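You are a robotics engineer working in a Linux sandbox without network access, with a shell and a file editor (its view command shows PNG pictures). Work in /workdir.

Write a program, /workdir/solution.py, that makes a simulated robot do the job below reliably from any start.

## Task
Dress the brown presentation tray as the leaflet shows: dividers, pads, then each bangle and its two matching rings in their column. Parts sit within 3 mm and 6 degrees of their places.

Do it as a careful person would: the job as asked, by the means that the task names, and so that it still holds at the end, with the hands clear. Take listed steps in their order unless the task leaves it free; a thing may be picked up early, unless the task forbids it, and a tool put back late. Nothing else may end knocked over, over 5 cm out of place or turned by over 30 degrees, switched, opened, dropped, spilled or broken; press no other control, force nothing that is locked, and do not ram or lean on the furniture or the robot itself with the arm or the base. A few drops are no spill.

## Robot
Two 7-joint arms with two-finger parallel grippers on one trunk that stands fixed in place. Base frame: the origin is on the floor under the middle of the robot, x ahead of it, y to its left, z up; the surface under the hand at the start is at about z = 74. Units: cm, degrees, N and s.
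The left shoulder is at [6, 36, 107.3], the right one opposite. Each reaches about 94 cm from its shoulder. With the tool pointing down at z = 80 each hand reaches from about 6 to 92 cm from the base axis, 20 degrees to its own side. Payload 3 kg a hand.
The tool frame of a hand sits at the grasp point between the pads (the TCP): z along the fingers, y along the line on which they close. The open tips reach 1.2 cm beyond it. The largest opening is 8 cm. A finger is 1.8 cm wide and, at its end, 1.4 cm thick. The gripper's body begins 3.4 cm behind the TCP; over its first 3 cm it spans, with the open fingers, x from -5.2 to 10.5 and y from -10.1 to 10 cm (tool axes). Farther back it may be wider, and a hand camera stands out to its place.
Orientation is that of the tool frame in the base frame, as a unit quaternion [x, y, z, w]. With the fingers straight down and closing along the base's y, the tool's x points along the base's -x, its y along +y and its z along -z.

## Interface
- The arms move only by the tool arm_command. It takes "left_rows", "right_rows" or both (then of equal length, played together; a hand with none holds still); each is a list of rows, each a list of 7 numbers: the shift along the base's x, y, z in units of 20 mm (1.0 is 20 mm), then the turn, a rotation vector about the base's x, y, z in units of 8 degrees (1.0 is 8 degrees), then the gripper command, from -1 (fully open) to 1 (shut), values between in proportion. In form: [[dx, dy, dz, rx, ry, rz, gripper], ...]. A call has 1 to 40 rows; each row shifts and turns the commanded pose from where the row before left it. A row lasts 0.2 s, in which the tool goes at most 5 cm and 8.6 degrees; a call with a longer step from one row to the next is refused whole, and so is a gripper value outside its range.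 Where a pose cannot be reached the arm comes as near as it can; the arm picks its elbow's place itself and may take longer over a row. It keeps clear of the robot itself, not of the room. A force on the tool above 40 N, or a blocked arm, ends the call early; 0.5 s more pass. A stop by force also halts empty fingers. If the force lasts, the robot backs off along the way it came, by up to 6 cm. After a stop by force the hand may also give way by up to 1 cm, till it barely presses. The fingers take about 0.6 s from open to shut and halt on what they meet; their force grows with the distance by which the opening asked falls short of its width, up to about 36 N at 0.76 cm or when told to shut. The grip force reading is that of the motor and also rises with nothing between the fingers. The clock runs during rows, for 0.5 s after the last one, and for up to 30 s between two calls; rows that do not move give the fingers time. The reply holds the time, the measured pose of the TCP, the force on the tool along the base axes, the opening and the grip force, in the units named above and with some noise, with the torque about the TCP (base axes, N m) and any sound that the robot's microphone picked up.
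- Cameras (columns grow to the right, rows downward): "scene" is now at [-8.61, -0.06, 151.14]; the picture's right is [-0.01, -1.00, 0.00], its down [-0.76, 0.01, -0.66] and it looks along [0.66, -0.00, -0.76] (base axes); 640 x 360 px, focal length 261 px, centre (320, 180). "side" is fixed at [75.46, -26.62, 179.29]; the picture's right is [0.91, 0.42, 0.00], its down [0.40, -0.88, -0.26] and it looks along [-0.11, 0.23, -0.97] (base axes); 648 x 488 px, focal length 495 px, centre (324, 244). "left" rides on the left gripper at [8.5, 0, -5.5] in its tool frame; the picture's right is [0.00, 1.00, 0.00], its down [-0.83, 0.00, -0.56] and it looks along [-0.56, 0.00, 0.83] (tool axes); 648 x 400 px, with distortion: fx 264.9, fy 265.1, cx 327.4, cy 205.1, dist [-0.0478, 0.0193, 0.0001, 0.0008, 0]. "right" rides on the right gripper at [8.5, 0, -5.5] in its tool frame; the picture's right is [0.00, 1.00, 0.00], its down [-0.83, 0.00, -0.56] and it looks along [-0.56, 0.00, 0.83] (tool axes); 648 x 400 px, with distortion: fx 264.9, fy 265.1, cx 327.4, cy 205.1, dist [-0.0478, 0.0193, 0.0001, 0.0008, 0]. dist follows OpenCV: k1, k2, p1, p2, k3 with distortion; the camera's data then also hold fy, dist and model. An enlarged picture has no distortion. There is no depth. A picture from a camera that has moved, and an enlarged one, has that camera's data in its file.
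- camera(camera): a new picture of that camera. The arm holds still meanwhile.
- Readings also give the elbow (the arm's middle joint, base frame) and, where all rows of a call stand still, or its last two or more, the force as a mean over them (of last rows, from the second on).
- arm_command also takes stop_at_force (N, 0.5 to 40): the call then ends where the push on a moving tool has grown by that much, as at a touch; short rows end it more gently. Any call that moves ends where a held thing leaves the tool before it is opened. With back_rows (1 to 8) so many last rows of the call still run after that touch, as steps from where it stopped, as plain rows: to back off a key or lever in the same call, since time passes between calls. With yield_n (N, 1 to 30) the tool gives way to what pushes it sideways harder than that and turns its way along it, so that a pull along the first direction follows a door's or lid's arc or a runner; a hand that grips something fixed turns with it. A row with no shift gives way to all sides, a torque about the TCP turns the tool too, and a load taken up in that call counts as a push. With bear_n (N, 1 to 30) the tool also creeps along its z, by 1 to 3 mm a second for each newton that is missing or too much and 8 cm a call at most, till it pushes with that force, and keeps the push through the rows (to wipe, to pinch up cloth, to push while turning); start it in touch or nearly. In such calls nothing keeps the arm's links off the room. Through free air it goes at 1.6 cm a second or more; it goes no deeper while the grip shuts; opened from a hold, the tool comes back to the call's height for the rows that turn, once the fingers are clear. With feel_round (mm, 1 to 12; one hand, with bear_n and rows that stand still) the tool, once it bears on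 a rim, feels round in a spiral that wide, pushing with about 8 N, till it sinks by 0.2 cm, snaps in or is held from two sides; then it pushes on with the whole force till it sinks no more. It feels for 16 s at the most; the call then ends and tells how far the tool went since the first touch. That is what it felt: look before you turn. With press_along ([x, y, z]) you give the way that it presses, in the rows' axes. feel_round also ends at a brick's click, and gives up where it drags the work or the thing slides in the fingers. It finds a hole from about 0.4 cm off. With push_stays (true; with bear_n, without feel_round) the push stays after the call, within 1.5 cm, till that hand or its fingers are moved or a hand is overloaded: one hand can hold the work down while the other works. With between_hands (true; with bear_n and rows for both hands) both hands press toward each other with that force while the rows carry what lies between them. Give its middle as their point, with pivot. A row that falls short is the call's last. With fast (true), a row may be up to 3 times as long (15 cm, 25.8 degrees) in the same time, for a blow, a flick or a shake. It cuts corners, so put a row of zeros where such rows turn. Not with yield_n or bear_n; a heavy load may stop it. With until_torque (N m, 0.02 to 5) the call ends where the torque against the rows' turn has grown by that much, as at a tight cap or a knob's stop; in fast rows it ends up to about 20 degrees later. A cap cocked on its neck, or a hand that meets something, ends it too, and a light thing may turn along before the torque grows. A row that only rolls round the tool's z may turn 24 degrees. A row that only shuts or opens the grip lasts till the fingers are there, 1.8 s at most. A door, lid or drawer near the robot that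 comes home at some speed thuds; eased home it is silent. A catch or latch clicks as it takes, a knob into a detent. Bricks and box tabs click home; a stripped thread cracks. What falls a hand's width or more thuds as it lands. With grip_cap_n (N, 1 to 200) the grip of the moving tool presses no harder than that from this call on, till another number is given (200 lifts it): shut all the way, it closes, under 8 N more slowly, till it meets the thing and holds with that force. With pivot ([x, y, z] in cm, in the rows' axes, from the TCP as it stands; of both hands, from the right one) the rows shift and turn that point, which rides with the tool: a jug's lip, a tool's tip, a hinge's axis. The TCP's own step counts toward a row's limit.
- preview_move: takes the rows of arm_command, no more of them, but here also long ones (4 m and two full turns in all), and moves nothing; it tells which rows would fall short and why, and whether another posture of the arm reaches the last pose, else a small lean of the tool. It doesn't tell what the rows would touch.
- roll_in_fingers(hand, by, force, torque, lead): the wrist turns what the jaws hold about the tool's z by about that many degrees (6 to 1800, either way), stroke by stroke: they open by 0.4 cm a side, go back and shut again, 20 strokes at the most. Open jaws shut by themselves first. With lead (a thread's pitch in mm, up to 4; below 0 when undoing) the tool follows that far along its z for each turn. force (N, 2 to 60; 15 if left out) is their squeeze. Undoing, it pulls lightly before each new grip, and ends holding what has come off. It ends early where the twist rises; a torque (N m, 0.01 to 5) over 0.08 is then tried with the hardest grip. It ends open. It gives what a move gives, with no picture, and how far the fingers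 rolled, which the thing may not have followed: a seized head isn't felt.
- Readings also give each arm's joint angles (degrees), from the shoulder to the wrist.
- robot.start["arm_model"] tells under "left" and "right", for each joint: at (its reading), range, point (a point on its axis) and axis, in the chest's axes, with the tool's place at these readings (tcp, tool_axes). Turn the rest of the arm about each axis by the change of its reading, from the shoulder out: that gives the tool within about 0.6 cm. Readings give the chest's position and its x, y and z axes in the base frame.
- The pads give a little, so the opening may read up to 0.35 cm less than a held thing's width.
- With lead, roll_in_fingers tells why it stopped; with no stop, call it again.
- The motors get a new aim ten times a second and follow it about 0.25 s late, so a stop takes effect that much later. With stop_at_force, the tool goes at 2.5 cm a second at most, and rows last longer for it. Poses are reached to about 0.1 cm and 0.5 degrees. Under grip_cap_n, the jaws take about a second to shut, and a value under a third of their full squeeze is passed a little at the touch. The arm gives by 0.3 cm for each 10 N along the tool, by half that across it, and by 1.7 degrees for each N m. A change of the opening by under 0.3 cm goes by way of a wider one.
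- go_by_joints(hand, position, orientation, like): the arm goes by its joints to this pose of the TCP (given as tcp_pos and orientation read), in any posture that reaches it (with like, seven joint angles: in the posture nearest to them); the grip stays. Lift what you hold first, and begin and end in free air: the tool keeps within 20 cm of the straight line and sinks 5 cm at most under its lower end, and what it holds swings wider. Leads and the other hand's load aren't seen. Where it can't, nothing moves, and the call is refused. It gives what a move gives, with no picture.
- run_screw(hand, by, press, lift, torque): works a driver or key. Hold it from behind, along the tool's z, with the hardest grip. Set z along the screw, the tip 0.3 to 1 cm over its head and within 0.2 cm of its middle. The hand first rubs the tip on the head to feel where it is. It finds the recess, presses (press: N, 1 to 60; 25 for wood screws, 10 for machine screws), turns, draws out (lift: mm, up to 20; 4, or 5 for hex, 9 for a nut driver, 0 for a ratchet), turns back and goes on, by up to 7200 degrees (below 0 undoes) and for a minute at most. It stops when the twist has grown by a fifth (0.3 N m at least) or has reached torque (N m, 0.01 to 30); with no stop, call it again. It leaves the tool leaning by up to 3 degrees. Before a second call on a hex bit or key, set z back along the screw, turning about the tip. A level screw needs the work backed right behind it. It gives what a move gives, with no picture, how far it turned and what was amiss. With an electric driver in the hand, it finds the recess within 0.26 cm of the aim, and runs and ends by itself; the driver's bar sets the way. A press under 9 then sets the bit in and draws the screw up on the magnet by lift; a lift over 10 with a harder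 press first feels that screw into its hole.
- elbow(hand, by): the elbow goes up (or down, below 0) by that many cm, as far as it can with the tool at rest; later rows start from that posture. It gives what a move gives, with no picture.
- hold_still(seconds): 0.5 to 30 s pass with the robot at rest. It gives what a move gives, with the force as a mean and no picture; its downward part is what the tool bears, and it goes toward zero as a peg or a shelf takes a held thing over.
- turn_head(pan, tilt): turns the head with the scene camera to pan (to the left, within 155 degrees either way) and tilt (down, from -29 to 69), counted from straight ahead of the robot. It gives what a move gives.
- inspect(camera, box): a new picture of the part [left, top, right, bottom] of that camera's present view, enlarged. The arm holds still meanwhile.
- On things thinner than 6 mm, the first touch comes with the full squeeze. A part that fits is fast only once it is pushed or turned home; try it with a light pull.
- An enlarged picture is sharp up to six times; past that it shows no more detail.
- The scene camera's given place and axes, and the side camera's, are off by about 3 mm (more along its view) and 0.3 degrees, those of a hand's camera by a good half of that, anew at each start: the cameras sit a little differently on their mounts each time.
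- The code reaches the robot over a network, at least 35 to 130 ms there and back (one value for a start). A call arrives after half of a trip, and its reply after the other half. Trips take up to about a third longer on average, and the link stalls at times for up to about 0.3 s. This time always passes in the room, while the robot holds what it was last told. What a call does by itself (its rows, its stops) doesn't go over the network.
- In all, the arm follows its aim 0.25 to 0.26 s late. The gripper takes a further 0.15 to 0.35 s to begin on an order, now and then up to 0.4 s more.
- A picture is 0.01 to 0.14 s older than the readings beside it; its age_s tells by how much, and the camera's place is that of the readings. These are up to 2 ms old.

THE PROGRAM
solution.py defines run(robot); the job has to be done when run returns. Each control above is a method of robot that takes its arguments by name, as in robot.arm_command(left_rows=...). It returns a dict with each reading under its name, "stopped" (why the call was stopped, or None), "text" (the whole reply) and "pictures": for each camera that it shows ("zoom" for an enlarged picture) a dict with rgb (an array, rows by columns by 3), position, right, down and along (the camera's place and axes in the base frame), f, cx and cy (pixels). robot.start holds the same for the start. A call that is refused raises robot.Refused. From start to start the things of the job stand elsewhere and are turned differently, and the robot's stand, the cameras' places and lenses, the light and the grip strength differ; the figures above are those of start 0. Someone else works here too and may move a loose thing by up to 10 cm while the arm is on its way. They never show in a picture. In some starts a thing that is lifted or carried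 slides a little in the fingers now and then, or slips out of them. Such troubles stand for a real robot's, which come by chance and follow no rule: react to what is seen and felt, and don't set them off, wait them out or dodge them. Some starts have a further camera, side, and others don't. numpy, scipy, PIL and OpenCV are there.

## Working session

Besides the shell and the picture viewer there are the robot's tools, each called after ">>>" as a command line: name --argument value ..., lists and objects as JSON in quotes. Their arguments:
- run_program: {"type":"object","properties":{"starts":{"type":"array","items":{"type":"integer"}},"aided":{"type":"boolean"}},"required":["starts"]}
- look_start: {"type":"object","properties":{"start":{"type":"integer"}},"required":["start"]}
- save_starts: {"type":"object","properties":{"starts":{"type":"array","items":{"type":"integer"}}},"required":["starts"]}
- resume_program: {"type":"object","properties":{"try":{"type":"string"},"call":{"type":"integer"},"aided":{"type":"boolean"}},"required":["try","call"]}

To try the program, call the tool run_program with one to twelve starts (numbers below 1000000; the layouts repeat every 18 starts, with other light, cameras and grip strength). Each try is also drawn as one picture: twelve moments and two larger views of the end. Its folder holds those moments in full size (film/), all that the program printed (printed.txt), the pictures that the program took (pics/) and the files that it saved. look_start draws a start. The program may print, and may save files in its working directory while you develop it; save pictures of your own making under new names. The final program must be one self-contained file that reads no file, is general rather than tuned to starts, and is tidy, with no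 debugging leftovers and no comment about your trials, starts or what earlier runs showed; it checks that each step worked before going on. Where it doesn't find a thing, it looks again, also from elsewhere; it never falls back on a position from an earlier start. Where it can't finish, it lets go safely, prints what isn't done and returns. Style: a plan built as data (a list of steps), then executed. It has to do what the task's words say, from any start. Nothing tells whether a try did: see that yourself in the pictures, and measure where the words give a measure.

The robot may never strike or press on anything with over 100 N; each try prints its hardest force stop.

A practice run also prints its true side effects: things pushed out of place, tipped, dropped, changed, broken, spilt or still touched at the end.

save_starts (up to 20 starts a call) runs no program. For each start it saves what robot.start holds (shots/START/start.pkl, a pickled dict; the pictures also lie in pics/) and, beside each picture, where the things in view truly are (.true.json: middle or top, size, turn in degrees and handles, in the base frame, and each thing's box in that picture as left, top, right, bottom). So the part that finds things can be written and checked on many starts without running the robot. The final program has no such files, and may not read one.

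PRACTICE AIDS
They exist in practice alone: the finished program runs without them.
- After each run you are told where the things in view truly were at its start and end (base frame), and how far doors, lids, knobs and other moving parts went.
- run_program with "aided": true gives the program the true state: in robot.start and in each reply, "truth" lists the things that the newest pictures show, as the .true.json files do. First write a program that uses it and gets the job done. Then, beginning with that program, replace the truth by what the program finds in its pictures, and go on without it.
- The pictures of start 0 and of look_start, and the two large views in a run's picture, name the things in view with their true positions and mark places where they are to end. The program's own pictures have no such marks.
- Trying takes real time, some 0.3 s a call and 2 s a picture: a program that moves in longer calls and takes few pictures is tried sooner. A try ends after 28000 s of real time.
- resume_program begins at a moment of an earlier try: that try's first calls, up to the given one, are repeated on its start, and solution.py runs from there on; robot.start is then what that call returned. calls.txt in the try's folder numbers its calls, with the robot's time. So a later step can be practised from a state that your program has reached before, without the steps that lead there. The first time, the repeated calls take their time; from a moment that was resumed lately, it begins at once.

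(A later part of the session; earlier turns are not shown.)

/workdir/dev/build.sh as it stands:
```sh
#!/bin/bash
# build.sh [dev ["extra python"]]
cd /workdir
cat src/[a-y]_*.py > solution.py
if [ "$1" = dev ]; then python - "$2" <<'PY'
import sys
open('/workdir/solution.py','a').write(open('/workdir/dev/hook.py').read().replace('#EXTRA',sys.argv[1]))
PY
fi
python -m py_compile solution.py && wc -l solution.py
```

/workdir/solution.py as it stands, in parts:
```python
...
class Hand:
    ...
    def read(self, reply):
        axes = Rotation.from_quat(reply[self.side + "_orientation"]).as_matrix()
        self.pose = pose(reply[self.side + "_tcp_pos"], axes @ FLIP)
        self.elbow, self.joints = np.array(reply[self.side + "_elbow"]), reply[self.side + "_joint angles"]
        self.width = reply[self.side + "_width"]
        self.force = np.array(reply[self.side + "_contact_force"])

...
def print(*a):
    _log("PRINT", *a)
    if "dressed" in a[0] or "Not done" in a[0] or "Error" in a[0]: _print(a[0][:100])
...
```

```bash
cd /workdir && sed -n 1,300p src/g_job.py
```

```text
# ------------------------------------------------------------------ the plan

# goal: the part's pose in the tray's axes; needs: the steps that have to be done before
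Step = namedtuple("Step", "name kind colour goal needs")


def make_plan():
    """The leaflet's steps. Each column has a bangle in one row and its two rings in the other."""
    columns = [("left", PITCH, "red", PITCH / 2), ("middle", 0.0, "yellow", -PITCH / 2), ("right", -PITCH, "green", PITCH / 2)]
    sides = [("left", 1), ("right", -1)]
    plan = [Step("long divider", LONG, "pink", pose(yaw=90), [])]
    plan += [Step(f"{side} short divider", SHORT, "pink", pose([0, s * PITCH / 2, 0]), ["long divider"]) for side, s in sides]
    dividers = [step.name for step in plan]
    plan += [Step(f"{name} bangle pad", BANGLE_PAD, "cream", pose([x, y, 0]), dividers) for name, y, _, x in columns]
    plan += [Step(f"{name} ring pad", RING_PAD, "cream", pose([-x, y, 0]), dividers) for name, y, _, x in columns]
    plan += [Step(f"{colour} bangle", BANGLE, colour, pose([x, y, PAD_HEIGHT + BANGLE.rest]), [f"{name} bangle pad"])
             for name, y, colour, x in columns]
    plan += [Step(f"{side} {colour} ring", RING, colour, pose([-x, y + s * PEG_OFFSET, PAD_HEIGHT + RING.rest]), [f"{name} ring pad"])
             for name, y, colour, x in columns for side, s in sides]
    return plan


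# ------------------------------------------------------------------ doing it

ATTEMPTS, ROUNDS = 6, 3
CARRY_HEIGHT = 5.5                      # of the lowest point of a load, over the tray's floor

# How a thing goes into its place. entry: the height over it at which the thing first can touch something;
# reaches: how far (mm) the hand feels round, time after time, if it does; slide: the height from which it slides home by itself
Seat = namedtuple("Seat", "entry reaches slide")
SEATS = {**{kind.name: Seat(RIM, (2, 2, 3), 0) for kind in DIVIDERS},
         **{kind.name: Seat(DIVIDER_HEIGHT, (2, 2, 3), 0) for kind in PADS},
         BANGLE.name: Seat(2.2, (), 0), RING.name: Seat(3.0, (4,), 2.5)}


class Job:
    def __init__(self, robot, plan):
        self.hands = [Hand(robot, "left"), Hand(robot, "right")]
        self.bench = Bench(robot, plan)
        self.planner = Planner(self.bench, self.hands)
        self.jammed = False             # whether something has stuck in the tray since it was last looked over

    # Getting about.

    def travel(self, hand, target, hang=TIPS + 1.5):
        """Takes the hand to the target, high enough for what hangs below it; the other hand makes way."""
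        self.make_way(hand)
        if not within(difference(hand.aim, target), 0.3, 1):
            if hand.opening:
                hand.untangle()
                hand.raise_elbow()
            height = self.bench.tray.place[2] + CARRY_HEIGHT + hang
            hand.go(*self.planner.route(hand, target, height), stride=3.5 if hand.opening else 2.5, rest=2)

    def park(self, hand):
        hand.untangle()
        if np.linalg.norm(hand.place - hand.home[:3, 3]) > 2:
            hand.raise_elbow()
            if self.bench.tray:
                hand.go(*self.planner.route(hand, hand.home, self.bench.tray.place[2] + 14))
            else:
                hand.go(shifted(hand.aim, UP * max(hand.home[2, 3] - 10 - hand.place[2], 0)), hand.home)
            hand.raise_elbow()

    def make_way(self, hand=None):
        """Parks the hands, but for this one."""
        for other in self.hands:
            if other is not hand:
                self.park(other)

    def view_from(self, hand, H):
        """A picture from that pose, or None where there is none or the hand can't get there."""
        self.make_way(hand)
        if H is None or not hand.can_follow([H]):
            return None
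        hand.opening = WIDEST
        self.travel(hand, H)
        return hand.look()

    def side_view(self, hand, point, yaw):
        """A picture of the point that looks along the yaw, one way or the other, or None."""
        return self.view_from(hand, self.planner.viewpoint(hand, point, 19, wrapped(yaw - hand.bearing(point), 180)))

    def close_views(self, point):
        """Two pictures of a point, at right angles. The tray is measured anew by them."""
        hand = min(self.hands, key=lambda hand: abs(hand.shoulder[1] - point[1]))
        views = [view for view in (self.side_view(hand, point, yaw) for yaw in (0, 90)) if view]
        self.bench.follow_tray(views)
        return views

    def sweep_view(self, points):
        """A picture of these points from the hand on their side, or None."""
        middle = points.mean(0)
        for hand in sorted(self.hands, key=lambda hand: abs(hand.shoulder[1] - middle[1])):
            view = self.view_from(hand, self.planner.viewpoint(hand, middle, 27))
            if view:
                return view
        return None

    # Finding things.

    def measure_tray(self, hand):
        """Looks at the tray from several sides, which also tells how the hand's camera sits. Gives the tray's pose."""
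        bench = self.bench
        sides = ((21, 75 * hand.sign, 0), (24, 0, 0), (19, -75 * hand.sign, 0), (19, -110 * hand.sign, 24))
        views = [self.view_from(hand, self.planner.viewpoint(hand, bench.tray.place + RIM * UP, *side)) for side in sides]
        views = [view for view in views if view]
        if len(views) < 2:
            raise Trouble(f"the {hand.side} hand can't look at the tray")
        near = bench.tray.place + grid(span(-2.4, 2.4, 0.2), span(-2.4, 2.4, 0.2), [0])
        turns = [turn([0, 0, yaw_of(bench.tray.pose) + angle]) for angle in (-1.5, 0, 1.5)]
        best = Fit(None, 0.55, 0.0)
        for rough in search(TRAY.shape, views, turns, near, 0.7, best=6, apart=0.45):
            fit, mount = calibrate(TRAY.shape, rough, views)
            if fit.quality > best.quality:
                best, hand.mount = fit, mount
            if best.quality > 0.75:
                break
        if best.pose is None:
            raise Trouble(f"the {hand.side} hand doesn't see the tray where the head does")
        return best.pose

    def prepare(self):
        """Finds the tray, sets all three cameras right by it, and then looks for the parts."""
        bench = self.bench
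        self.make_way()
        bench.find_furniture()
        seen = bench.tray.pose
        by_left, by_right = (self.measure_tray(hand) for hand in self.hands)
        self.make_way()
        if not within(difference(by_left, by_right), 0.45, 1.5) or not within(difference(seen, bench.find_tray()), 0.4, 1.5):
            raise Trouble("the cameras don't agree on where the tray is")
        bench.tray.pose = nudged(by_left, difference(by_left, by_right) / 2)
        bench.correct(seen)
        bench.survey(DIVIDERS + PADS + BANDS, bench.zoom, bench.tray.place)
        bench.holders = [Thing(HOLDERS[thing.kind.name], thing.pose) for thing in bench.loose if thing.kind.name in HOLDERS]

    def find_tray_again(self):
        """Lets the head look for the tray. Tells whether it has been moved."""
        self.make_way()
        T = self.bench.find_tray()
        moved = not within(difference(self.bench.tray.pose, T), 0.4, 1.5)
        if moved:
            self.bench.move_tray(T)
        return moved

    def look_at_tray(self, hand, H, hang=TIPS + 1.5):
        """A picture from H, by which the tray is measured anew. If it has been moved, H goes along."""
        local = inverse(self.bench.tray.pose) @ H
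        for last in (False, True):
            self.travel(hand, self.bench.tray.pose @ local, hang)
            view = hand.look()
            if self.bench.follow_tray([view]) or last:
                return view
            self.find_tray_again()

    def searches(self, thing, view):
        """Ever wider and slower searches for a thing: what each finds, and how good a find makes the next needless."""
        bench, kind, blockers = self.bench, thing.kind, self.bench.blockers(thing)
        step = 0.2 if kind is RING else 0.3
        if thing.quality:
            yield filter(None, [recognise(kind, thing.pose, view, blockers, (0.5, 0.5, 0.5, 5, 5, 3))]), 0.7
            yield spot(kind, view, thing.place + grid(span(-2, 2, step), span(-2, 2, step), [0]), step, blockers, 2), 0.45
        around = bench.places_near(kind, thing.place, 12, step, 0.2)
        yield spot(kind, view, around, step, blockers, 5), 0.45 if thing.quality else 0.7
        heaped = np.vstack([bench.places_near(kind, thing.place, 12, 1.5 * step, lift) for lift in (0.3, 1.3, 2.5)])
        yield spot(kind, view, heaped, 1.5 * step, blockers, 5, True), 0.55
        for place in stains(thing, view, around, blockers) if kind is RING else ():
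            closer = view.enlarged(bench.robot, place + grid((-4, 4), (-4, 4), [0]))
            yield spot(kind, closer, heaped[np.linalg.norm(heaped - place, axis=1) < 2.5], 1.5 * step, blockers, 3, True), 0.45

    def sight(self, thing, view):
        """Finds the thing in the view, where it was or near by. If it isn't there, it is forgotten."""
        bench, kind = self.bench, thing.kind
        best, score = None, 0.3 if kind is RING else 0.42
        for sightings, enough in self.searches(thing, view) if view else ():
            for seen in sightings:
                if seen.colour == thing.colour and bench.likelihood(seen, thing) > score:
                    best, score = seen, bench.likelihood(seen, thing)
            if score > enough:
                break
        if not best:
            bench.loose.remove(thing)
            bench.mirages.append(thing)
            raise Trouble("it isn't where it was")
        sunk, ray = max(bench.resting_place(kind, best.place)[2] - best.place[2], 0), view.eye - best.place
        found = nearest_copy(kind, shifted(best.pose, sunk * ray / ray[2]), thing.pose)
        stayed = thing.quality and within(difference(thing.pose, found), 1.2, 10)
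        thing.pose, thing.quality = found, best.quality
        if bench.is_in_tray(thing):
            bench.follow_tray([view])
        if kind in DIVIDERS and not stayed:
            fit = triangulate(thing, [view, *self.close_views(thing.place)], bench.blockers(thing))
            thing.pose = nearest_copy(kind, fit.pose, found)

    def locate(self, thing, views):
        """Measures the thing in views from afar and from close by. Tells whether the last one bears that out."""
        kind, blockers, starts = thing.kind, self.bench.blockers(thing), [thing.pose]
        if self.bench.is_in_tray(thing):
            self.bench.follow_tray(views)
        if kind is RING:
            ray = thing.place + span(-3, 3, 0.15)[:, None] * unit(thing.place - views[0].eye)
            starts += search(kind.shape, views[-1:], [thing.pose[:3, :3]], ray, 0.2, blockers)
        lean = 8 if kind is RING else 3
        doubt = (0.3, 0.3, 0.5, 0.5 if kind in DIVIDERS and tilt_of(thing.pose) < 5 else lean, lean, 2)
        fit = max((refine_at_rest(kind.shape, T, views, doubt, blockers) for T in starts), key=lambda fit: fit.quality)
        rest = self.bench.resting_place(kind, fit.pose[:3, 3])
        if kind is RING and -0.35 < fit.pose[2, 3] - rest[2] < 0.1 and tilt_of(fit.pose) < 15:
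            fit = refine(kind.shape, pose(rest), views, (0.2, 0.2, 0.05, 0.4, 0.4, 2), blockers)
        if refine(kind.shape, fit.pose, views[-1:], (0.05, 0.05, 0.05, 0.5, 0.5, 0.5), blockers).quality < CREDIBLE:
            return False
        thing.pose = nearest_copy(kind, fit.pose, thing.pose)
        return True

    def find(self, step):
        """A loose thing for the step: one that is known, or else one that a new look shows."""
        bench = self.bench
        for any_way, look in itertools.product((False, True), (bench.zoom, self.sweep_view)):
            if not bench.matching(step.kind, step.colour):
                if look == bench.zoom:
                    self.make_way()
                clues = [thing.place for thing in bench.loose + bench.mirages if thing.kind is step.kind]
                bench.survey((step.kind,), look, clues[-1] if clues else bench.tray.place, any_way)
        things = bench.matching(step.kind, step.colour)
        if not things:
            raise Trouble("it isn't to be seen")

        def rank(thing):
            """What has gone astray comes first, what has given much trouble last."""
            astray = not thing.quality or bench.is_in_tray(thing)
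            distance = np.linalg.norm(thing.place - apply(bench.tray.pose, step.goal[:3, 3]))
            return thing.tries // (4 if astray else 2), not astray, distance

        thing = min(things, key=rank)
        thing.tries += 1
        if not thing.quality:
            self.sight(thing, self.sweep_view(thing.points))
        return thing

    # Taking a thing.

    def choose(self, thing, goal):
        moves, direct = self.planner.first_leg(thing, goal)
        for move in moves:
            self.make_way(move.hand)
            if move.hand.can_follow([shifted(move.pick, 8 * UP), move.pick, shifted(move.pick, 6 * UP), shifted(move.put, 6 * UP), move.put]):
                return move, direct
        thing.quality = 0
        raise Trouble("no hand can bring it there")

    def approach(self, thing, goal):
        """Brings a hand close over the thing, looking on the way. Gives the move, and whether it ends at the goal."""
        views = []
        for _ in range(7):
            move, direct = self.choose(thing, goal)
            hand, planned = move.hand, thing.pose

            def pick():
                return thing.pose @ inverse(planned) @ move.pick

            if not views:
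                hand.opening = WIDEST
                far = thing.kind in (*DIVIDERS, RING) and self.side_view(hand, thing.place, yaw_of(move.pick) + 90)
                if not far:
                    self.travel(hand, shifted(move.pick, 9 * UP))
                views = [far or hand.look()]
                self.sight(thing, views[0])
                if not within(difference(planned, thing.pose), 2, 10):
                    continue
            hand.opening = move.grasp.wide
            self.travel(hand, shifted(pick(), 4 * UP))
            views.append(hand.look())
            if not self.locate(thing, views):
                views = []
            elif within(difference(planned, thing.pose), 2, 10):
                points = self.bench.points_near(thing.place, thing)
                if len(views) > 2 or self.bench.crowding(pick(), hand.opening, points) < 0.25:
                    return move._replace(pick=pick()), direct
        thing.quality = 0
        raise Trouble("it doesn't show clearly")

    def take(self, move, way=UP):
        """Comes in against the way and grips. Gives the thing's pose in the hand."""
        hand, hold = move.hand, move.grasp.hold
        hand.go(shifted(move.pick, 3 * way))
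        if hand.feel(shifted(move.pick, -0.5 * hold.flat * way)) and (hand.place - move.pick[:3, 3]) @ way > 0.3:
            self.planner.blocked.append(move.pick)
            raise Trouble("the fingers met something on the way down")
        hand.grip(0)
        if not max(hold.width - 0.45, 0.12) < hand.width < hold.width + 0.15:
            self.planner.blocked.append(move.pick)
            raise Trouble(f"the fingers closed to {hand.width} cm")
        return pose(apply(inverse(hand.pose), move.pick[:3, 3]) * [1, 0, 1]) @ inverse(move.grasp.frame)

    @staticmethod
    def holds(move):
        width = move.grasp.hold.width
        return not move.hand.opening and max(width - 0.7, 0.12) < move.hand.width < width + 0.3
```

```bash
cd /workdir && sed -n 301,600p src/g_job.py
```

```text
    def check_hold(self, move):
        if not self.holds(move):
            raise Trouble("it slipped out of the fingers")

    def hand_over(self, thing, move, held, goal):
        """Holds out a divider that lay flat, for the other hand to grip its faces. Gives that hand's move and hold."""
        giver, shape = move.hand, thing.kind.shape
        self.travel(giver, pose(move.put[:3, 3], giver.aim[:3, :3]))
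        giver.go(move.put, rest=2)
        views = [giver.look()]
        self.check_hold(move)
        thing.pose = refine(shape, giver.pose @ held, views, (0.4, 0.1, 0.2, 8, 2, 5), (), inverse(held)).pose
        onward, planned = self.planner.take_over(thing, giver, goal), thing.pose
        taker, way = onward.hand, onward.pick[:3, 2]
        try:
            taker.opening = 4.5
            for back in (18, 4):
                taker.raise_elbow()
                taker.go(shifted(onward.pick, back * way), rest=3)
            views.append(taker.look())
            thing.pose = refine(shape, thing.pose, views, (0.2, 0.3, 0.2, 3, 1, 2)).pose
            onward = onward._replace(pick=thing.pose @ inverse(planned) @ onward.pick)
            held = self.take(onward, way)
        except Exception:
            self.withdraw(taker)
            raise
        return onward, held

    @staticmethod
    def withdraw(hand):
        hand.grip(4.5)
        hand.go(shifted(hand.aim, 16 * hand.aim[:3, 2]), stride=2)

    # Putting it down.

    def measure_hold(self, thing, move, held, view, doubtful):
        """The thing's pose in the hand, as the view shows it: where it was gripped, slid down a little, or swivelled."""
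        hand, kind = move.hand, thing.kind
        thing.pose = hand.pose @ held
        views = [view, self.bench.tray_view(hand)] if kind in DIVIDERS else [view]
        frame = inverse(thing.pose) @ pose(apply(thing.pose, move.grasp.hold.contact[:3, 3]), yaw=yaw_of(hand.pose))
        roll, spin = (0.3, 0.3) if kind in DIVIDERS else (2.5, 1) if kind in BANDS else (0.5, 2)
        fit = refine(kind.shape, thing.pose, views, (0.12, 0.06, 0.12, roll, 2, spin), (), frame)
        for swivel in either_way(move.grasp.hold.swivels):
            start = nudged(thing.pose @ frame, [0, 0, 0, 0, swivel, 0]) @ inverse(frame)
            slid = refine(kind.shape, start, views, (0.15 if kind is RING else 0.5, 0.06, 0.6, roll, 6, 2 * spin), (), frame)
            fit = slid if slid.quality > fit.quality + 0.04 else fit
        if fit.quality > CREDIBLE:
            thing.pose = nearest_copy(kind, fit.pose, thing.pose)
        elif doubtful:
            raise Trouble("it has turned in the fingers")
        return inverse(hand.pose) @ thing.pose

    def press_home(self, move, target, seat):
        """Lowers a thing to the target, feeling round where it stands on an edge. Tells whether it can be let go."""
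        hand, gap = move.hand, 0.4 + 1.1 * move.grasp.hold.drop
        hand.feel(shifted(target, -0.4 * UP), 3 if move.grasp.hold.drop else 5)
        for reach in seat.reaches:
            self.check_hold(move)
            if hand.place[2] > target[2, 3] + gap:
                hand.play([hand.aim] * 2, bear_n=8, feel_round=reach, press_along=[0, 0, -1])
        self.check_hold(move)
        return hand.place[2] < target[2, 3] + max(gap, seat.slide)

    @staticmethod
    def ease_off(hand, target):
        """Lifts the fingers just clear of what they stand on, right over the target."""
        clear = shifted(target, UP * (hand.place[2] + 0.2 - target[2, 3]))
        hand.go(clear, rest=1)
        hand.steady(clear)

    def put(self, thing, move, held, goal):
        """Carries the thing to the goal (in the tray's axes) and sets it down there, still in the fingers."""
        hand, hold, kind, bench = move.hand, move.grasp.hold, thing.kind, self.bench
        planned = inverse(bench.tray.pose) @ move.put
        like = planned @ held
        hang = move.put[2, 3] - (move.put @ held)[2, 3] + kind.rest + hold.droop
        show = move.put
        if kind is SHORT:
            turned = [pose(move.put[:3, 3], turn([0, 0, yaw]) @ move.put[:3, :3]) for yaw in (-90, 90)]
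            show = min(turned, key=lambda H: abs(hand.heading(H) - hand.heading(hand.aim)) + 999 * (not hand.reaches(H)))
        show = inverse(bench.tray.pose) @ shifted(show, UP * (bench.tray.place[2] + CARRY_HEIGHT + hang - show[2, 3]))
        for tries in range(3):
            if tries == 1:
                self.find_tray_again()
            thing.pose = bench.tray.pose @ show @ held
            view = self.look_at_tray(hand, bench.tray.pose @ show, hang)
            self.check_hold(move)
            held = self.measure_hold(thing, move, held, view, doubtful=tries > 0)
            target = bench.tray.pose @ nearest_copy(kind, goal, like) @ inverse(held)
            if tilt_of(inverse(bench.tray.pose @ planned) @ target) > 10 and not self.planner.has_room(move, target, thing):
                raise Trouble("it has swivelled too far in the fingers")
            entry = shifted(target, UP * (SEATS[kind.name].entry + 0.5))
            hand.go(shifted(entry, UP * max(hand.place[2] - entry[2, 3], 0)), entry, stride=1.5, rest=1)
            if self.press_home(move, target, SEATS[kind.name]):
                if kind in BANDS:
                    self.ease_off(hand, target)
                thing.pose = hand.pose @ held
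                return
            self.jammed = True
            hand.go(shifted(hand.aim, 2.5 * UP), stride=1.0)
        raise Trouble("it doesn't go into its place")

    def set_down(self, thing, move, H):
        """Puts the thing aside, with the hand at H; if the way there is barred, right where the hand is."""
        hand = move.hand
        try:
            hand.go(shifted(hand.aim, 2 * UP), stride=1.0)
            self.travel(hand, shifted(H, 2 * UP), hang=3.5 + move.grasp.hold.droop)
        finally:
            self.check_hold(move)
            hand.feel(shifted(hand.aim, UP * (H[2, 3] - 1.2 - hand.aim[2, 3])), 3)
            thing.pose = hand.pose @ inverse(move.grasp.setting) @ (LYING if move.grasp.hold.flat else np.eye(4))

    def let_go(self, thing, move):
        """Opens the fingers and lifts them away. If they have lost the thing, it is to be looked for on their way."""
        hand = move.hand
        if not hand.opening and not self.holds(move):
            back = (move.pick[:3, 3] - hand.place) * [1, 1, 0]
            place = (hand.pose @ inverse(move.grasp.frame))[:3, 3] + unit(back) * min(np.linalg.norm(back) / 2, 6)
            thing.pose, thing.quality = pose(self.bench.resting_place(thing.kind, place), yaw=yaw_of(thing.pose)), 0
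        hand.grip(min(max(move.grasp.hold.slack, hand.opening, hand.width + 0.5), WIDEST))
        self.clear(hand)

    @staticmethod
    def clear(hand):
        hand.go(shifted(hand.aim, 3 * UP), stride=1.0)
        hand.opening = WIDEST
        hand.go(shifted(hand.aim, 4 * UP), rest=3)

    def draw(self, thing, move):
        """Presses the fingertips on the thing and draws it along."""
        hand, way = move.hand, move.put[:3, 3] - move.pick[:3, 3]
        hand.opening = move.grasp.wide
        self.travel(hand, shifted(move.pick, 2.5 * UP))
        hand.steady(shifted(move.pick, 2.5 * UP))
        try:
            if hand.feel(shifted(move.pick, -0.6 * UP)):
                poses = hand.path(hand.aim, shifted(hand.aim, way), 0.2)
                hand.play(poses + poses[-1:] * 2, bear_n=3, press_along=[0, 0, -1])
                thing.pose = shifted(thing.pose, way)
        finally:
            self.clear(hand)

    # Checking.

    def sits_right(self, step, thing, views, slack):
        """Measures a thing that should be in its place: as if it lay there, and as if it might not."""
        goal, shape, blockers = self.bench.tray.pose @ step.goal, step.kind.shape, self.bench.blockers(thing)
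        seated = refine(shape, goal, views, (0.2, 0.2, 0.03, 0.2, 0.2, 1.5), blockers)
        free = refine(shape, goal, views, (0.4, 0.4, 0.8, 0.5 if step.kind in DIVIDERS else 5, 5, 3), blockers)
        fit = free if free.quality > seated.quality + 0.17 else seated
        thing.pose, thing.quality = nearest_copy(step.kind, fit.pose, goal), fit.quality
        reach = 0.3 + slack
        if step.kind is BANGLE:         # its post doesn't centre it
            reach = min(reach - (0.13 if thing.tries < 3 else 0.08), 0.22)
        return fit.quality > 0.3 and within(difference(goal, thing.pose), reach, 4)

    def in_place(self, step, thing, hand):
        """Checks the thing that the hand has just let go of; if need be, also from the side."""
        views = [self.look_at_tray(hand, hand.aim)]
        if step.kind not in DIVIDERS and self.sits_right(step, thing, views, -0.05):
            return True
        views += filter(None, [self.side_view(hand, apply(self.bench.tray.pose, step.goal[:3, 3]) + UP, yaw_of(hand.pose) + 90)])
        self.bench.follow_tray(views)
        return self.sits_right(step, thing, views, 0)

    def review(self):
        """Looks over the tray once more. What has left its place counts as loose again."""
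        bench, middle = self.bench, self.bench.tray.place + UP
        self.find_tray_again()
        views = [self.view_from(hand, self.planner.viewpoint(hand, middle, 24, 45 * hand.sign)) for hand in self.hands]
        views = [view for view in views if view]
        bench.follow_tray(views)
        self.jammed = False
        for step in bench.plan:
            thing = bench.placed.get(step.name)
            if thing and not self.sits_right(step, thing, views, 0.1):
                if not self.sits_right(step, thing, self.close_views(apply(bench.tray.pose, step.goal[:3, 3]) + UP), 0.1):
                    print(f"{step.name}: it has left its place")
                    bench.loose.append(bench.placed.pop(step.name))

    # A step.

    def carry(self, thing, step):
        """Brings the thing to its place, or first to a handier spot. Gives the hand, and whether it was its place."""
        goal = self.bench.tray.pose @ step.goal
        move, direct = self.approach(thing, goal)
        try:
            held = self.take(move)
            if move.grasp.hold.flat and direct:
                giver = move.hand
                move, held = self.hand_over(thing, move, held, goal)
                self.withdraw(giver)
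            if direct:
                self.put(thing, move, held, step.goal)
            else:
                self.set_down(thing, move, move.put)
        except Exception:
            if self.holds(move):
                self.set_down(thing, move, self.planner.put_aside(thing, move))
            raise
        finally:
            self.let_go(thing, move)
        return move.hand, direct

    def attempt(self, step):
        bench = self.bench
        if self.jammed:
            self.review()
        if not self.is_due(step):
            return
        thing = self.find(step)
        if thing.kind is RING and bench.is_in_tray(thing):
            self.locate(thing, self.close_views(thing.place))
        drag = self.planner.drag(thing, bench.tray.pose @ step.goal)
        if drag:
            self.draw(thing, drag)
        hand, direct = (drag.hand, True) if drag and thing.kind is BANGLE else self.carry(thing, step)
        if not direct:
            hand, direct = self.carry(thing, step)
        if not (direct and self.in_place(step, thing, hand)):
            raise Trouble("it doesn't sit in its place")
        thing.pose = bench.tray.pose @ step.goal
        bench.loose.remove(thing)
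        bench.placed[step.name] = thing

    def is_due(self, step):
        """Whether a step is still to do, what it needs is there, and nothing lies on top of it."""
        placed = self.bench.placed
        covered = any(step.name in other.needs and other.name in placed for other in self.bench.plan)
        return step.name not in placed and not covered and all(name in placed for name in step.needs)


def persist(name, action, *arguments):
    """Tries an action till it works. Tells whether it did."""
    for _ in range(ATTEMPTS):
        try:
            action(*arguments)
            return True
        except Exception as trouble:
            print(f"{name}: {trouble}")
    return False


def run(robot):
    plan = make_plan()
    job = Job(robot, plan)
    if persist("finding the tray", job.prepare):
        for _ in range(ROUNDS):
            for step in filter(job.is_due, plan):
                persist(step.name, job.attempt, step)
            persist("looking it over", job.review)
            if not any(map(job.is_due, plan)):
                break
    persist("clearing the hands", job.make_way)
    undone = [step.name for step in plan if step.name not in job.bench.placed]
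    print("Not done: " + ", ".join(undone) if undone else "The tray is dressed.")
```

```bash
cd /workdir && cat dev/t44.py && cat dev/hook.py && cat dev/stats.py && cat dev/lg.sh
```

```text
from lib import *
from ik import hand_of
import sys
K={k.name:k for k in (*DIVIDERS,*PADS,*BANDS,TRAY,MAT,LEAFLET,RACK,STAND)}
def dec(v):
    if isinstance(v,tuple) and len(v) and isinstance(v[0],str) and v[0]=='THING': return Thing(K[v[1]],*v[2:])
    if isinstance(v,list): return [dec(x) for x in v]
    if isinstance(v,dict): return {k:dec(x) for k,x in v.items()}
    return v
def state(f):
    st=pickle.load(open(f,'rb')); b=Bench.__new__(Bench); vars(b).update(dec(st['bench'])); b.plan=make_plan(); hs=[]
    for v in st['hands']:
        h=Hand.__new__(Hand); vars(h).update(dec(v)); hs.append(h)
    return b,Planner(b,hs)
if __name__=='__main__':
  for run in sys.argv[1:]:
    import re
    log=open(f'/workdir/runs/{run}/log.txt').read()
    for m in re.finditer(r'\[(\d+) \d+s\] STEP (.*?) cpu.*?choose (\w+) cost (\S+)/',log,re.S):
        b,pl=state(f'/workdir/runs/{run}/state_{m[1]}.pkl'); st=[s for s in b.plan if s.name==m[2]][0]; goal=b.tray.pose@st.goal
        ts=b.matching(st.kind,st.colour)
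        if not ts or float(m[4])<5: continue
        t=min(ts,key=lambda t:np.linalg.norm(t.place-goal[:3,3])); mv,direct=pl.first_leg(t,goal); mv=mv[0]
        print(run[-3:],m[2],'was',m[3],m[4],'now',mv.hand.side,f'{mv.cost:.1f}/{mv.grasp.cost:.1f} drop {mv.grasp.hold.drop} yaw {yaw_of(mv.put):.0f} tilt {tilt_of(mv.put):.0f}','' if direct else 'RELAY',flush=True)


# ---------------- DEV HOOK (not part of the final program)
import time as _time, traceback as _tb, pickle as _pk
_LOG = open("log.txt", "w")
_print = print
def print(*a):
    _log("PRINT", *a)
    if "dressed" in a[0] or "Not done" in a[0] or "Error" in a[0]: _print(a[0][:100])
np.set_printoptions(precision=2, suppress=True, linewidth=200)
_S = {"t": 0, "truth": [], "n": 0, "pic": 0}
def _log(*a):
    _LOG.write(f"[{_S['n']} {_S['t']:.0f}s] " + " ".join(str(x) for x in a) + "\n"); _LOG.flush()
def _p(T):
    return f"{T[:3,3]} yaw {yaw_of(T):.1f} tilt {tilt_of(T):.1f}"
def _true(kind, T):
    mid = apply(T, (kind.shape.low + kind.shape.high) / 2 * [1, 1, 1])
    c = [t for t in _S["truth"] if t["name"].endswith(kind.name)]
    if not c: return ""
    t = min(c, key=lambda t: np.linalg.norm(np.array(t["centre"]) - mid))
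    return f"est-true {mid - np.array(t['centre'])}" + (f" TILT {t['tilt']} z {t['centre'][2]}" if t.get("tilt", 0) > 3 else "")
def _true_off(st):
    d = [t for t in _S["truth"] if "divider" in t["name"] and abs(t["centre"][2] - 76.75) < 0.12]
    L, Sh = [t for t in d if "long" in t["name"]], sorted([t for t in d if "short" in t["name"]], key=lambda t: t["centre"][1])
    if not L or len(Sh) < 2: return ""
    a, b = np.array(Sh[0]["centre"]), np.array(Sh[1]["centre"])
    T = pose([L[0]["centre"][0], (a[1] + b[1]) / 2, 75.5], yaw=np.mean([wrapped(t.get("yaw", 0), 90) for t in d]))
    mid = apply(T @ st.goal, (st.kind.shape.low + st.kind.shape.high) / 2)
    c = [np.array(t["centre"]) - mid for t in _S["truth"] if t["name"].endswith(st.kind.name)]
    return f"TRUE {min(c, key=np.linalg.norm)}" if c else ""
class _Robot:
    def __init__(s, r): s._r = r; s.start = r.start; s.Refused = r.Refused
    def __getattr__(s, k):
        f = getattr(s._r, k)
        def call(**kw):
            _S["n"] += 1
            r = f(**kw)
            _S["t"] = r.get("time_s", _S["t"])
            if "left_joint angles" in r: _S.setdefault("joints", []).append((_S["n"], k, r["left_joint angles"], r["right_joint angles"], r["left_tcp_pos"], r["right_tcp_pos"]))
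            if r.get("truth"):
                _S["truth"] = r["truth"] if isinstance(r["truth"], list) else r["truth"].get("things", [])
                if k == "camera": _S.setdefault("truths", {})[_S["n"]] = _S["truth"]
            if r.get("stopped") and "as much as was asked" not in r["stopped"] and "sank and bears" not in r["stopped"]: _log("STOP", r["stopped"][:260])
            if "feel_round" in kw: _log("feel:", [l[-32:] for l in r["text"].split("\n") if "first touch" in l], "sank" in (r["stopped"] or ""))
            if k == "preview_move" and "fall short" in r["text"]: _log("preview", r["text"][:200])
            snd = [l for l in r.get("text", "").split("\n") if "sound" in l.lower() or "heard" in l.lower()]
            if snd: _log("SOUND", snd)
            return r
        return call
def _wrap(cls, name, after):
    f = getattr(cls, name)
    def g(self, *a, **k):
        r = f(self, *a, **k); after(self, r, *a, **k); return r
    setattr(cls, name, g)
_refine = refine
def refine(shape, *a, **k):
    f = _refine(shape, *a, **k); _S.setdefault("fits", []).append(f); del _S["fits"][:-6]; return f
def _q(n): return [round(f.quality, 2) for f in _S["fits"][-n:]]
_calibrate = calibrate
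def calibrate(*a):
    r = _calibrate(*a); _log("calib", _p(r[0].pose), f"q {r[0].quality:.2f}", r[1]); return r
_wrap(Bench, "find_furniture", lambda s, r: _log("tray", _p(s.tray.pose), "mat", s.mat and _p(s.mat.pose), "leaflet", s.leaflet and _p(s.leaflet.pose)))
_wrap(Job, "find_tray_again", lambda s, r: _log("AGAIN moved", r, _p(s.bench.tray.pose), _q(1)))
_wrap(Bench, "survey", lambda s, r, *a, **k: _log("survey", len(s.loose), "; ".join(f"{t.colour[0]}{t.kind.name[0]} {t.place[0]:.0f},{t.place[1]:.0f} {t.quality:.2f}" for t in s.loose if t.kind in a[0])))
_wrap(Job, "choose", lambda s, r, t, g: _log("  choose", r[0].hand.side, f"cost {r[0].cost:.1f}/{r[0].grasp.cost:.1f} pick", _p(r[0].pick), "put", _p(r[0].put), "" if r[1] else "RELAY", "FLAT" * r[0].grasp.hold.flat))
_wrap(Job, "sight", lambda s, r, t, v: _log("  sight", f"{_p(t.pose)} q {t.quality:.2f} " + _true(t.kind, t.pose)))
_tri = triangulate
def triangulate(t, v, b):
    f = _tri(t, v, b); _log("  tri", len(v), _p(t.pose), "->", _p(f.pose), f"q {f.quality:.2f}", _true(t.kind, f.pose)); return f
_wrap(Job, "locate", lambda s, r, t, v: _log("  near", r, _p(t.pose), _q(2), _true(t.kind, t.pose)))
_wrap(Job, "measure_hold", lambda s, r, t, m, h, v, **k: _log("  held", difference(h, r), "w", m.hand.width, _q(2), _true(t.kind, t.pose)))
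_wrap(Job, "hand_over", lambda s, r, t, m, h, g: _log("  handed", _p(t.pose), _q(2), _true(t.kind, t.pose)))
_wrap(Job, "set_down", lambda s, r, t, m, H: _log("  aside", _p(t.pose)))
_wrap(Job, "draw", lambda s, r, t, m: _log("  draw", m.hand.side, f"cost {m.cost:.1f}", _p(m.pick), m.put[:3, 3]))
_wrap(Bench, "follow_tray", lambda s, r, v: _log("    tray", r, _p(s.tray.pose), _q(2), round(_S["fits"][-1].seen, 2)))
_wrap(Hand, "feel", lambda s, r, T, *a: _log("    feel", r, "off", s.place - T[:3, 3], "f", s.force))
_wrap(Job, "press_home", lambda s, r, m, T, *a: _log("  pressed", r, "off", m.hand.place - T[:3, 3], difference(T, m.hand.pose)[3:]))
_wrap(Job, "in_place", lambda s, r, st, t, h: _log("  in_place", st.name, r, difference(s.bench.tray.pose @ st.goal, nearest_copy(t.kind, t.pose, s.bench.tray.pose @ st.goal)), f"q {t.quality:.2f}", _true_off(st)))
def _sits(s, r, st, t, v, sl):
    if _S.get("review"): _log("  review", st.name, r, len(v), _q(2), round(_S["fits"][-2].seen, 2), difference(s.bench.tray.pose @ st.goal, t.pose), _true_off(st))
_wrap(Job, "sits_right", _sits)
_rev = Job.review
def _review(self):
    _S["review"] = True; _log("REVIEW"); _pk.dump(_dump(self), open(f"state_{_S['n']}.pkl", "wb"))
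    try: _rev(self)
    except Exception: _log(_tb.format_exc()[-900:]); raise
    finally: _S["review"] = False
Job.review = _review
_wrap(Bench, "find_tray", lambda s, r: _log("head tray", _p(r), _q(1)))
_raise = Hand.raise_elbow
def _raise_elbow(s):
    n, e = _S["n"], s.elbow; _raise(s)
    if _S["n"] > n: _log("    elbow", s.side, e, s.elbow)
Hand.raise_elbow = _raise_elbow
def _took(s, r, m, way=None):
    _log("  took w", m.hand.width, "err", difference(m.pick, m.hand.pose)[:3], "f", m.hand.force)
    rng = _S.setdefault("rng", np.random.default_rng(int(abs(m.hand.robot.start["left_contact_force"][0]) * 1000 + m.hand.white[0] * 1e5 + 1e6) + DEV.get("seed", 0)))
    drops = DEV.get("drop", lambda *a: 0)
    if way is None and rng.random() < drops(_S["step"], _S["tries"], _S.setdefault("variant", rng.random())):
        _S["drop"] = int(rng.integers(*DEV.get("rows", (1, 9))))
_wrap(Job, "take", _took)
_take0 = Job.take
def _take1(s, m, *a):
    ang = DEV.get("swivel", lambda *a: 0)(_S["step"], _S["tries"], _S.get("variant", 0.5)) if m.grasp.hold.swivels and not a else 0
    _S["tipping"] = "ring pad" in _S["step"] and not m.grasp.hold.aside and _S["tries"] == 0 and "rng" in _S and _S["rng"].random() < DEV.get("tip", 0)
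    if _S["tipping"]: ang = -26 if m.grasp.hold.swivels else -14
    if ang:
        C = m.pick @ inverse(m.grasp.frame) @ m.grasp.hold.contact
        m = m._replace(pick=C @ pose(axes=turn([0, ang, 0])) @ inverse(C) @ m.pick); _log("FORCED SWIVEL", ang)
    return _take0(s, m, *a)
Job.take = _take1
_put0 = Job.put
def _put1(s, t, m, h, g):
    rng = _S["rng"]
    if _S.pop("tipping", False):
        spots = s.planner.free_spots(t); P = spots[min(rng.integers(4), len(spots) - 1)][:3, 3]
        yaw = m.hand.bearing(P) - m.hand.sign * rng.uniform(75, 130)
        H = pose(P + 12 * UP, yaw=yaw); s.travel(m.hand, H)
        L = pose(P + 6.2 * UP, turn([0, 0, yaw]) @ turn([0, 76 if t.kind is RING_PAD else 82, 0]))
        m.hand.go(shifted(L, 6 * UP), L); m.hand.grip(8); m.hand.go(shifted(L, 5 * L[:3, 2]), shifted(L, 5 * L[:3, 2] + 8 * UP), H); m.hand.grip(0)
        _log("FORCED TIP", P); raise Trouble("forced drop")
    if t.kind in DIVIDERS and _S["tries"] == 0 and rng.random() < DEV.get("flat", lambda *a: 0)(_S["step"], _S["variant"]):
        b = s.bench; others = cKDTree(np.vstack([o.points for o in b.things(t) if o is not b.mat])[:, :2])
        for _ in range(3000):
            P = b.resting_place(t.kind, apply(b.tray.pose, [rng.uniform(-30, 10), rng.uniform(-40, 20), 0])); yaw = rng.uniform(-180, 180)
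            H = pose(P + 4.0 * UP, turn([0, 0, yaw]) @ turn([rng.choice([-28, 28]), 0, 0])) @ pose(axes=m.grasp.frame[:3, :3])
            if m.hand.reaches(H) and abs(m.hand.twist(H)) < 110 and P[0] > 38 and others.query(apply(H @ h, t.kind.shape.skin)[:, :2])[0].min() > 3 and b.crowding(H, 4, b.points_near(P, t)) < 0.3: break
        s.travel(m.hand, pose(H[:3, 3] + 6 * UP, yaw=yaw_of(H))); m.hand.go(shifted(H, 3 * UP), H); m.hand.grip(7); m.hand.go(shifted(H, 6 * H[:3, 2])); m.hand.grip(0); m.hand.width = 0.0
        _log("FORCED FLAT", P, yaw); raise Trouble("forced drop")
    if t.kind is RING and _S["tries"] == 0 and rng.random() < DEV.get("strip", lambda v: 0)(_S["variant"]):
        st = [x for x in s.bench.plan if x.kind is RING_PAD][rng.integers(3)]
        P = apply(s.bench.tray.pose @ st.goal, [rng.choice([-1, 1]) * rng.uniform(1.9, 2.4), rng.uniform(-2.4, 2.4), 4.9])
        H = shifted(m.put, P - (m.put @ h)[:3, 3]); s.travel(m.hand, H); m.hand.grip(3.6); m.hand.opening = 0; m.hand.width = 0.0
        _log("FORCED DROP strip", P); raise Trouble("forced drop")
    return _put0(s, t, m, h, g)
Job.put = _put1
_ease = Job.ease_off
def _ease_off(hand, target):
    if DEV.get("miss") and "bangle" in _S["step"] and _S["tries"] == 0:
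        a = _S["rng"].random() * 6.3; target = shifted(target, DEV["miss"] * np.array([np.cos(a), np.sin(a), 0])); _log("FORCED MISS")
    _ease(hand, target)
Job.ease_off = staticmethod(_ease_off)
_play = Hand.play
def _play2(s, poses, **o):
    k = _S.pop("drop", None)
    if k is None: return _play(s, poses, **o)
    poses = poses[:k + 3]; k = min(k, len(poses) - 1); rows = s.rows([s.aim] + poses)
    for row in rows[k:]: row[6] = max(1 - 2 * (s.width + 0.8) / 8, -1)
    s.read(s.robot.arm_command(**{s.side + "_rows": rows})); s.aim = s.pose; _play(s, [s.aim] * 2)
    _log("FORCED DROP row", k, poses[k][:3, 3]); s.width = 0.0
    return "forced drop"
Hand.play = _play2
_KINDS = {k.name: k for k in (*DIVIDERS, *PADS, *BANDS, TRAY, MAT, LEAFLET, RACK, STAND)}
def _enc(v):
    if isinstance(v, Thing): return ("THING", v.kind.name, v.pose, v.colour, v.quality)
    if isinstance(v, list): return [_enc(x) for x in v]
    if isinstance(v, dict): return {k: _enc(x) for k, x in v.items() if k not in ("robot", "overview", "plan")}
    return v
def _dec(v):
    if isinstance(v, tuple) and len(v) and isinstance(v[0], str) and v[0] == "THING": return Thing(_KINDS[v[1]], *v[2:])
    if isinstance(v, list): return [_dec(x) for x in v]
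    if isinstance(v, dict): return {k: _dec(x) for k, x in v.items()}
    return v
def _dump(job): return {"bench": _enc(vars(job.bench)), "hands": [_enc(vars(h)) for h in job.hands], "n": _S["n"]}
def _resume(code):
    import base64
    st = _pk.loads(base64.b64decode(code)); _S["n"] = st["n"]
    init = Job.__init__
    def _init(self, robot, plan):
        dummy = {"rgb": np.full((40, 40, 3), 128, np.uint8)}
        robot.start = dict(robot.start, pictures={"left": dummy, "right": dummy, "scene": dummy})
        init(self, robot, plan)
        vars(self.bench).update(_dec(st["bench"]))
        for h, v in zip(self.hands, st["hands"]): vars(h).update(_dec(v))
        self.bench.overview = View(robot.camera(camera="scene")["pictures"]["scene"], self.bench.mount, self.bench.white)
    Job.__init__ = _init; Job.prepare = lambda self: None
_att = Job.attempt
def _attempt(self, step):
    _log("STEP", step.name, f"cpu {_time.process_time():.0f}")
    _S["tries"] = _S.get("tries", 0) + 1 if _S.get("step") == step.name else 0; _S["step"] = step.name
    if DEV.get("stop", lambda *a: 0)(step.name, _S.get("variant", 0.5), _S["t"]): raise KeyboardInterrupt("dev stop")
    _pk.dump(_dump(self), open(f"state_{_S['n']}.pkl", "wb"))
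    try: return _att(self, step)
    except Exception as e:
        _log("TROUBLE", e, "" if isinstance(e, Trouble) else _tb.format_exc()[-900:]); _S["troubles"] = _S.get("troubles", 0) + 1
        if _S["troubles"] >= DEV.get("troubles", 99): raise KeyboardInterrupt("dev stop")
        raise
Job.attempt = _attempt
DEV = {}
#EXTRA
_run = run
def run(robot):
    try: _run(_Robot(robot))
    except (Exception, KeyboardInterrupt):
        _log(_tb.format_exc()); print(_tb.format_exc()[-60:])
    _pk.dump(_S.get("truths", {}), open("truths.pkl", "wb")); _pk.dump(_S.get("joints", []), open("joints.pkl", "wb"))
    _log("END cpu", _time.process_time())

_unt = Hand.untangle
def _untangle(s):
    n, q = _S["n"], s.joints; _unt(s)
    if _S["n"] > n: _log("UNTANGLE", s.side, q, s.joints, s.place)
Hand.untangle = _untangle
import re,sys,glob,numpy as np
np.set_printoptions(precision=2,suppress=True,linewidth=160)
D={}
for pat in sys.argv[1:]:
  for f in sorted(glob.glob(f'/workdir/runs/{pat}*/log.txt')):
    for l in open(f):
        m=re.match(r'\[\d+ \d+s\]   in_place (.*) (True|False) \[(.*?)\] q (\S+)(?: TRUE \[(.*)\])?',l)
        if m:
            k=m[1].split()[-1] if 'pad' not in m[1] else ' '.join(m[1].split()[-2:])
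            e=np.array(m[3].split(),float); t=np.array(m[5].split(),float) if m[5] else np.full(3,np.nan)
            D.setdefault(k,[]).append((np.hypot(*e[:2]),np.hypot(*t[:2]) if np.hypot(*t[:2])<1 else np.nan,float(m[4]),m[2]=='True',abs(e[5])))
for k,v in D.items():
    v=np.array(v); print(k.ljust(11),len(v),'est',np.percentile(v[:,0],[50,90,100]),'true',np.nanpercentile(v[:,1],[50,90,100]),'q',np.percentile(v[:,2],[0,10,50]),'ok',v[:,3].mean().round(2),'yaw',v[:,4].max())
#!/bin/bash
# lg.sh RUNDIR [grep pattern] ; env FROM, TO = call numbers
awk -v a=${FROM:-0} -v b=${TO:-99999} '/^\[[0-9]+ /{n=substr($1,2)+0; if(n>=a&&n<=b)print}' /workdir/runs/$1/log.txt | grep -E "${2:-.}" | sed 's/  */ /g; s/\[ /[/g; s/ \]/]/g; s/\([][ -]\)0\./\1./g' | cut -c1-${W:-200}
```

```bash
cd /workdir && dev/build.sh && python - <<'E'
import ast,re,collections
s=open('solution.py').read(); t=ast.parse(s)
names=collections.Counter(re.findall(r'[A-Za-z_]\w*',s))
for n in ast.walk(t):
    if isinstance(n,(ast.FunctionDef,ast.ClassDef)) and names[n.name]<2: print('unused def',n.name)
    if isinstance(n,ast.Name) and isinstance(n.ctx,ast.Store) and names[n.id]<2: print('unused var',n.id,n.lineno)
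    if isinstance(n,ast.Attribute) and isinstance(n.ctx,ast.Store) and names[n.attr]<2: print('unused attr',n.attr,n.lineno)
for f in ast.walk(t):
    if isinstance(f,ast.FunctionDef):
        loads={n.id for n in ast.walk(f) if isinstance(n,ast.Name) and isinstance(n.ctx,ast.Load)}
        for a in f.args.args:
            if a.arg not in loads and a.arg!='self': print('unused arg',f.name,a.arg)
        for n in ast.walk(f):
            if isinstance(n,ast.Name) and isinstance(n.ctx,ast.Store) and n.id not in loads and n.id!='_': print('unused local',f.name,n.id)
L=s.split('\n')
print(collections.Counter((len(l)>120,len(l)>125,len(l)>130) for l in L))
E
cd /workdir && grep -n '.\{121,\}' src/*.py | cut -c1-190
```

```text
1869 solution.py
Counter({(False, False, False): 1829, (True, False, False): 20, (True, True, False): 11, (True, True, True): 10})
src/a_geom.py:142:                    rows.append(np.hstack([self.axis + self.spun(corner + t * side, angles), self.spun(unit(side), angles),
src/b_parts.py:50:    profile = [(inner, -half), (edge, -half), (belly, -half / 2), (outer, 0), (belly, half / 2), (edge, half), (inner, half)]
src/b_parts.py:60:RING_PAD = Kind("ring pad", pad_shape([post(0.75, 3.2, 0.41, 4.0, s * PEG_OFFSET) for s in (-1, 1)]), 0.0, 180, ("cream",))
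src/c_vision.py:80:        return glare | (self.tones[..., 0] > a) & (self.tones[..., 0] < b) & (self.tones[..., 1] > c) & (self.tones[..., 1] < d)
src/c_vision.py:94:        across = tensor[..., 0] * normal_x ** 2 + 2 * tensor[..., 1] * normal_x * normal_y + tensor[..., 2] * normal_y ** 2
src/c_vision.py:116:        tensor = sum(cv2.remap(self.tensor, q[..., 0] - np.float32(s * normals[:, 1:]), q[..., 1] + np.float32(s * normals[:, :1]),
src/c_vision.py:273:        if len(contrast) > 20 and np.percentile(contrast, 90) > max(2 * view.faint, (0.45 * view.pixel_size(thing.place)) ** 2):
src/c_vision.py:289:    """How a thing may lie, in groups, each with what it adds to its height: as usual, or any way that it can come to rest."""
src/c_vision.py:347:    return max((refine(shape, T, views, (0.4, 0.4, 0.4, 12, 2, 2), blockers) for T in starts), key=lambda fit: fit.quality)
src/d_hand.py:167:            self.read(self.robot.go_by_joints(hand=self.side, position=free.tolist(), orientation=[0, 1, 0, 0], like=self.first_joints))
src/e_bench.py:160:                found += spot(kind, view, places, step, self.blockers(), 9 if kind is RING else 5, any_way, 0.25 + any_way)
src/e_bench.py:175:        wanted = [step for step in self.plan if step.kind is kind and step.colour == colour and step.name not in self.placed]
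src/e_bench.py:192:        local = apply(inverse(H), points[points[:, 2] > (self.table + gaps - margins).min()]).T.astype(np.float32, order="C")
src/f_planner.py:30:    holds = [Hold(pose([offset, 0, z]), depth, 0.3, 1.9, 1.3, swivels=swivels, droop=droop, rolls=(4, 8, 20, 32), cost=cost)
src/f_planner.py:50:         RING_PAD.name: [Hold(pose([0, PEG_OFFSET, 2.3], yaw=yaw), 0.8, 1.5, 3.6, 2.4, swivels=(12,), droop=1.5, rolls=(10, 20))
src/f_planner.py:108:            return self.poses(hand, kind, shifted(goal, UP * min(grasp.hold.drop, 0.7)), grasp.setting, grasp.hold.slack, points)
src/f_planner.py:126:                turning = abs(hand.heading(pick) - hand.heading(put)) + abs(hand.heading(pick) - hand.heading(hand.aim)) / 2
src/f_planner.py:160:            puts = self.puts(move.hand, thing.kind, move.grasp, spot, self.bench.points_near(spot[:3, 3], thing), aside=True)
src/f_planner.py:162:                return min(puts, key=lambda put: put[0] + 0.003 * abs(move.hand.heading(put[1]) - move.hand.heading(move.hand.aim)))[1]
src/f_planner.py:174:                start, end = (apply(pad.pose, [2.2 * np.sign(x), side, PAD_HEIGHT + kind.rest]) for side in (np.clip(y, -1.8, 1.8), 0))
src/f_planner.py:180:        moves = [Move(grasp.cost + cost + self.pose_cost(hand, shifted(H, way), grasp.wide, points), hand, grasp, H, shifted(H, way))
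src/f_planner.py:187:        """Where a hand holds out a divider that lay flat: its top edge toward the other hand, and askew to spare the wrists."""
src/f_planner.py:198:                pick = max((T @ grasp.frame for T in copies(kind, thing.pose)), key=lambda H: H[:3, 0] @ (giver.place - thing.place))
src/f_planner.py:199:                moves += [Move(grasp.cost + cost, hand, grasp, pick, put) for cost, put in self.puts(hand, kind, grasp, goal, there)]
src/f_planner.py:220:        routes = [[start, *before, *after, end] for before in ([], [shifted(start, back)]) for after in ([], [shifted(end, back)])]
src/g_job.py:11:    columns = [("left", PITCH, "red", PITCH / 2), ("middle", 0.0, "yellow", -PITCH / 2), ("right", -PITCH, "green", PITCH / 2)]
src/g_job.py:14:    plan += [Step(f"{side} short divider", SHORT, "pink", pose([0, s * PITCH / 2, 0]), ["long divider"]) for side, s in sides]
src/g_job.py:20:    plan += [Step(f"{side} {colour} ring", RING, colour, pose([-x, y + s * PEG_OFFSET, PAD_HEIGHT + RING.rest]), [f"{name} ring pad"])
src/g_job.py:31:# reaches: how far (mm) the hand feels round, time after time, if it does; slide: the height from which it slides home by itself
src/g_job.py:108:        views = [self.view_from(hand, self.planner.viewpoint(hand, bench.tray.place + RIM * UP, *side)) for side in sides]
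src/g_job.py:133:        if not within(difference(by_left, by_right), 0.45, 1.5) or not within(difference(seen, bench.find_tray()), 0.4, 1.5):
src/g_job.py:138:        bench.holders = [Thing(HOLDERS[thing.kind.name], thing.pose) for thing in bench.loose if thing.kind.name in HOLDERS]
src/g_job.py:165:            yield spot(kind, view, thing.place + grid(span(-2, 2, step), span(-2, 2, step), [0]), step, blockers, 2), 0.45
src/g_job.py:172:            yield spot(kind, closer, heaped[np.linalg.norm(heaped - place, axis=1) < 2.5], 1.5 * step, blockers, 3, True), 0.45
src/g_job.py:248:            if move.hand.can_follow([shifted(move.pick, 8 * UP), move.pick, shifted(move.pick, 6 * UP), shifted(move.put, 6 * UP), move.put]):
src/g_job.py:338:        """The thing's pose in the hand, as the view shows it: where it was gripped, slid down a little, or swivelled."""
src/g_job.py:347:            slid = refine(kind.shape, start, views, (0.15 if kind is RING else 0.5, 0.06, 0.6, roll, 6, 2 * spin), (), frame)
src/g_job.py:382:            show = min(turned, key=lambda H: abs(hand.heading(H) - hand.heading(hand.aim)) + 999 * (not hand.reaches(H)))
src/g_job.py:392:            if tilt_of(inverse(bench.tray.pose @ planned) @ target) > 10 and not self.planner.has_room(move, target, thing):
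src/g_job.py:465:        views += filter(None, [self.side_view(hand, apply(self.bench.tray.pose, step.goal[:3, 3]) + UP, yaw_of(hand.pose) + 90)])
src/g_job.py:480:                if not self.sits_right(step, thing, self.close_views(apply(bench.tray.pose, step.goal[:3, 3]) + UP), 0.1):
```

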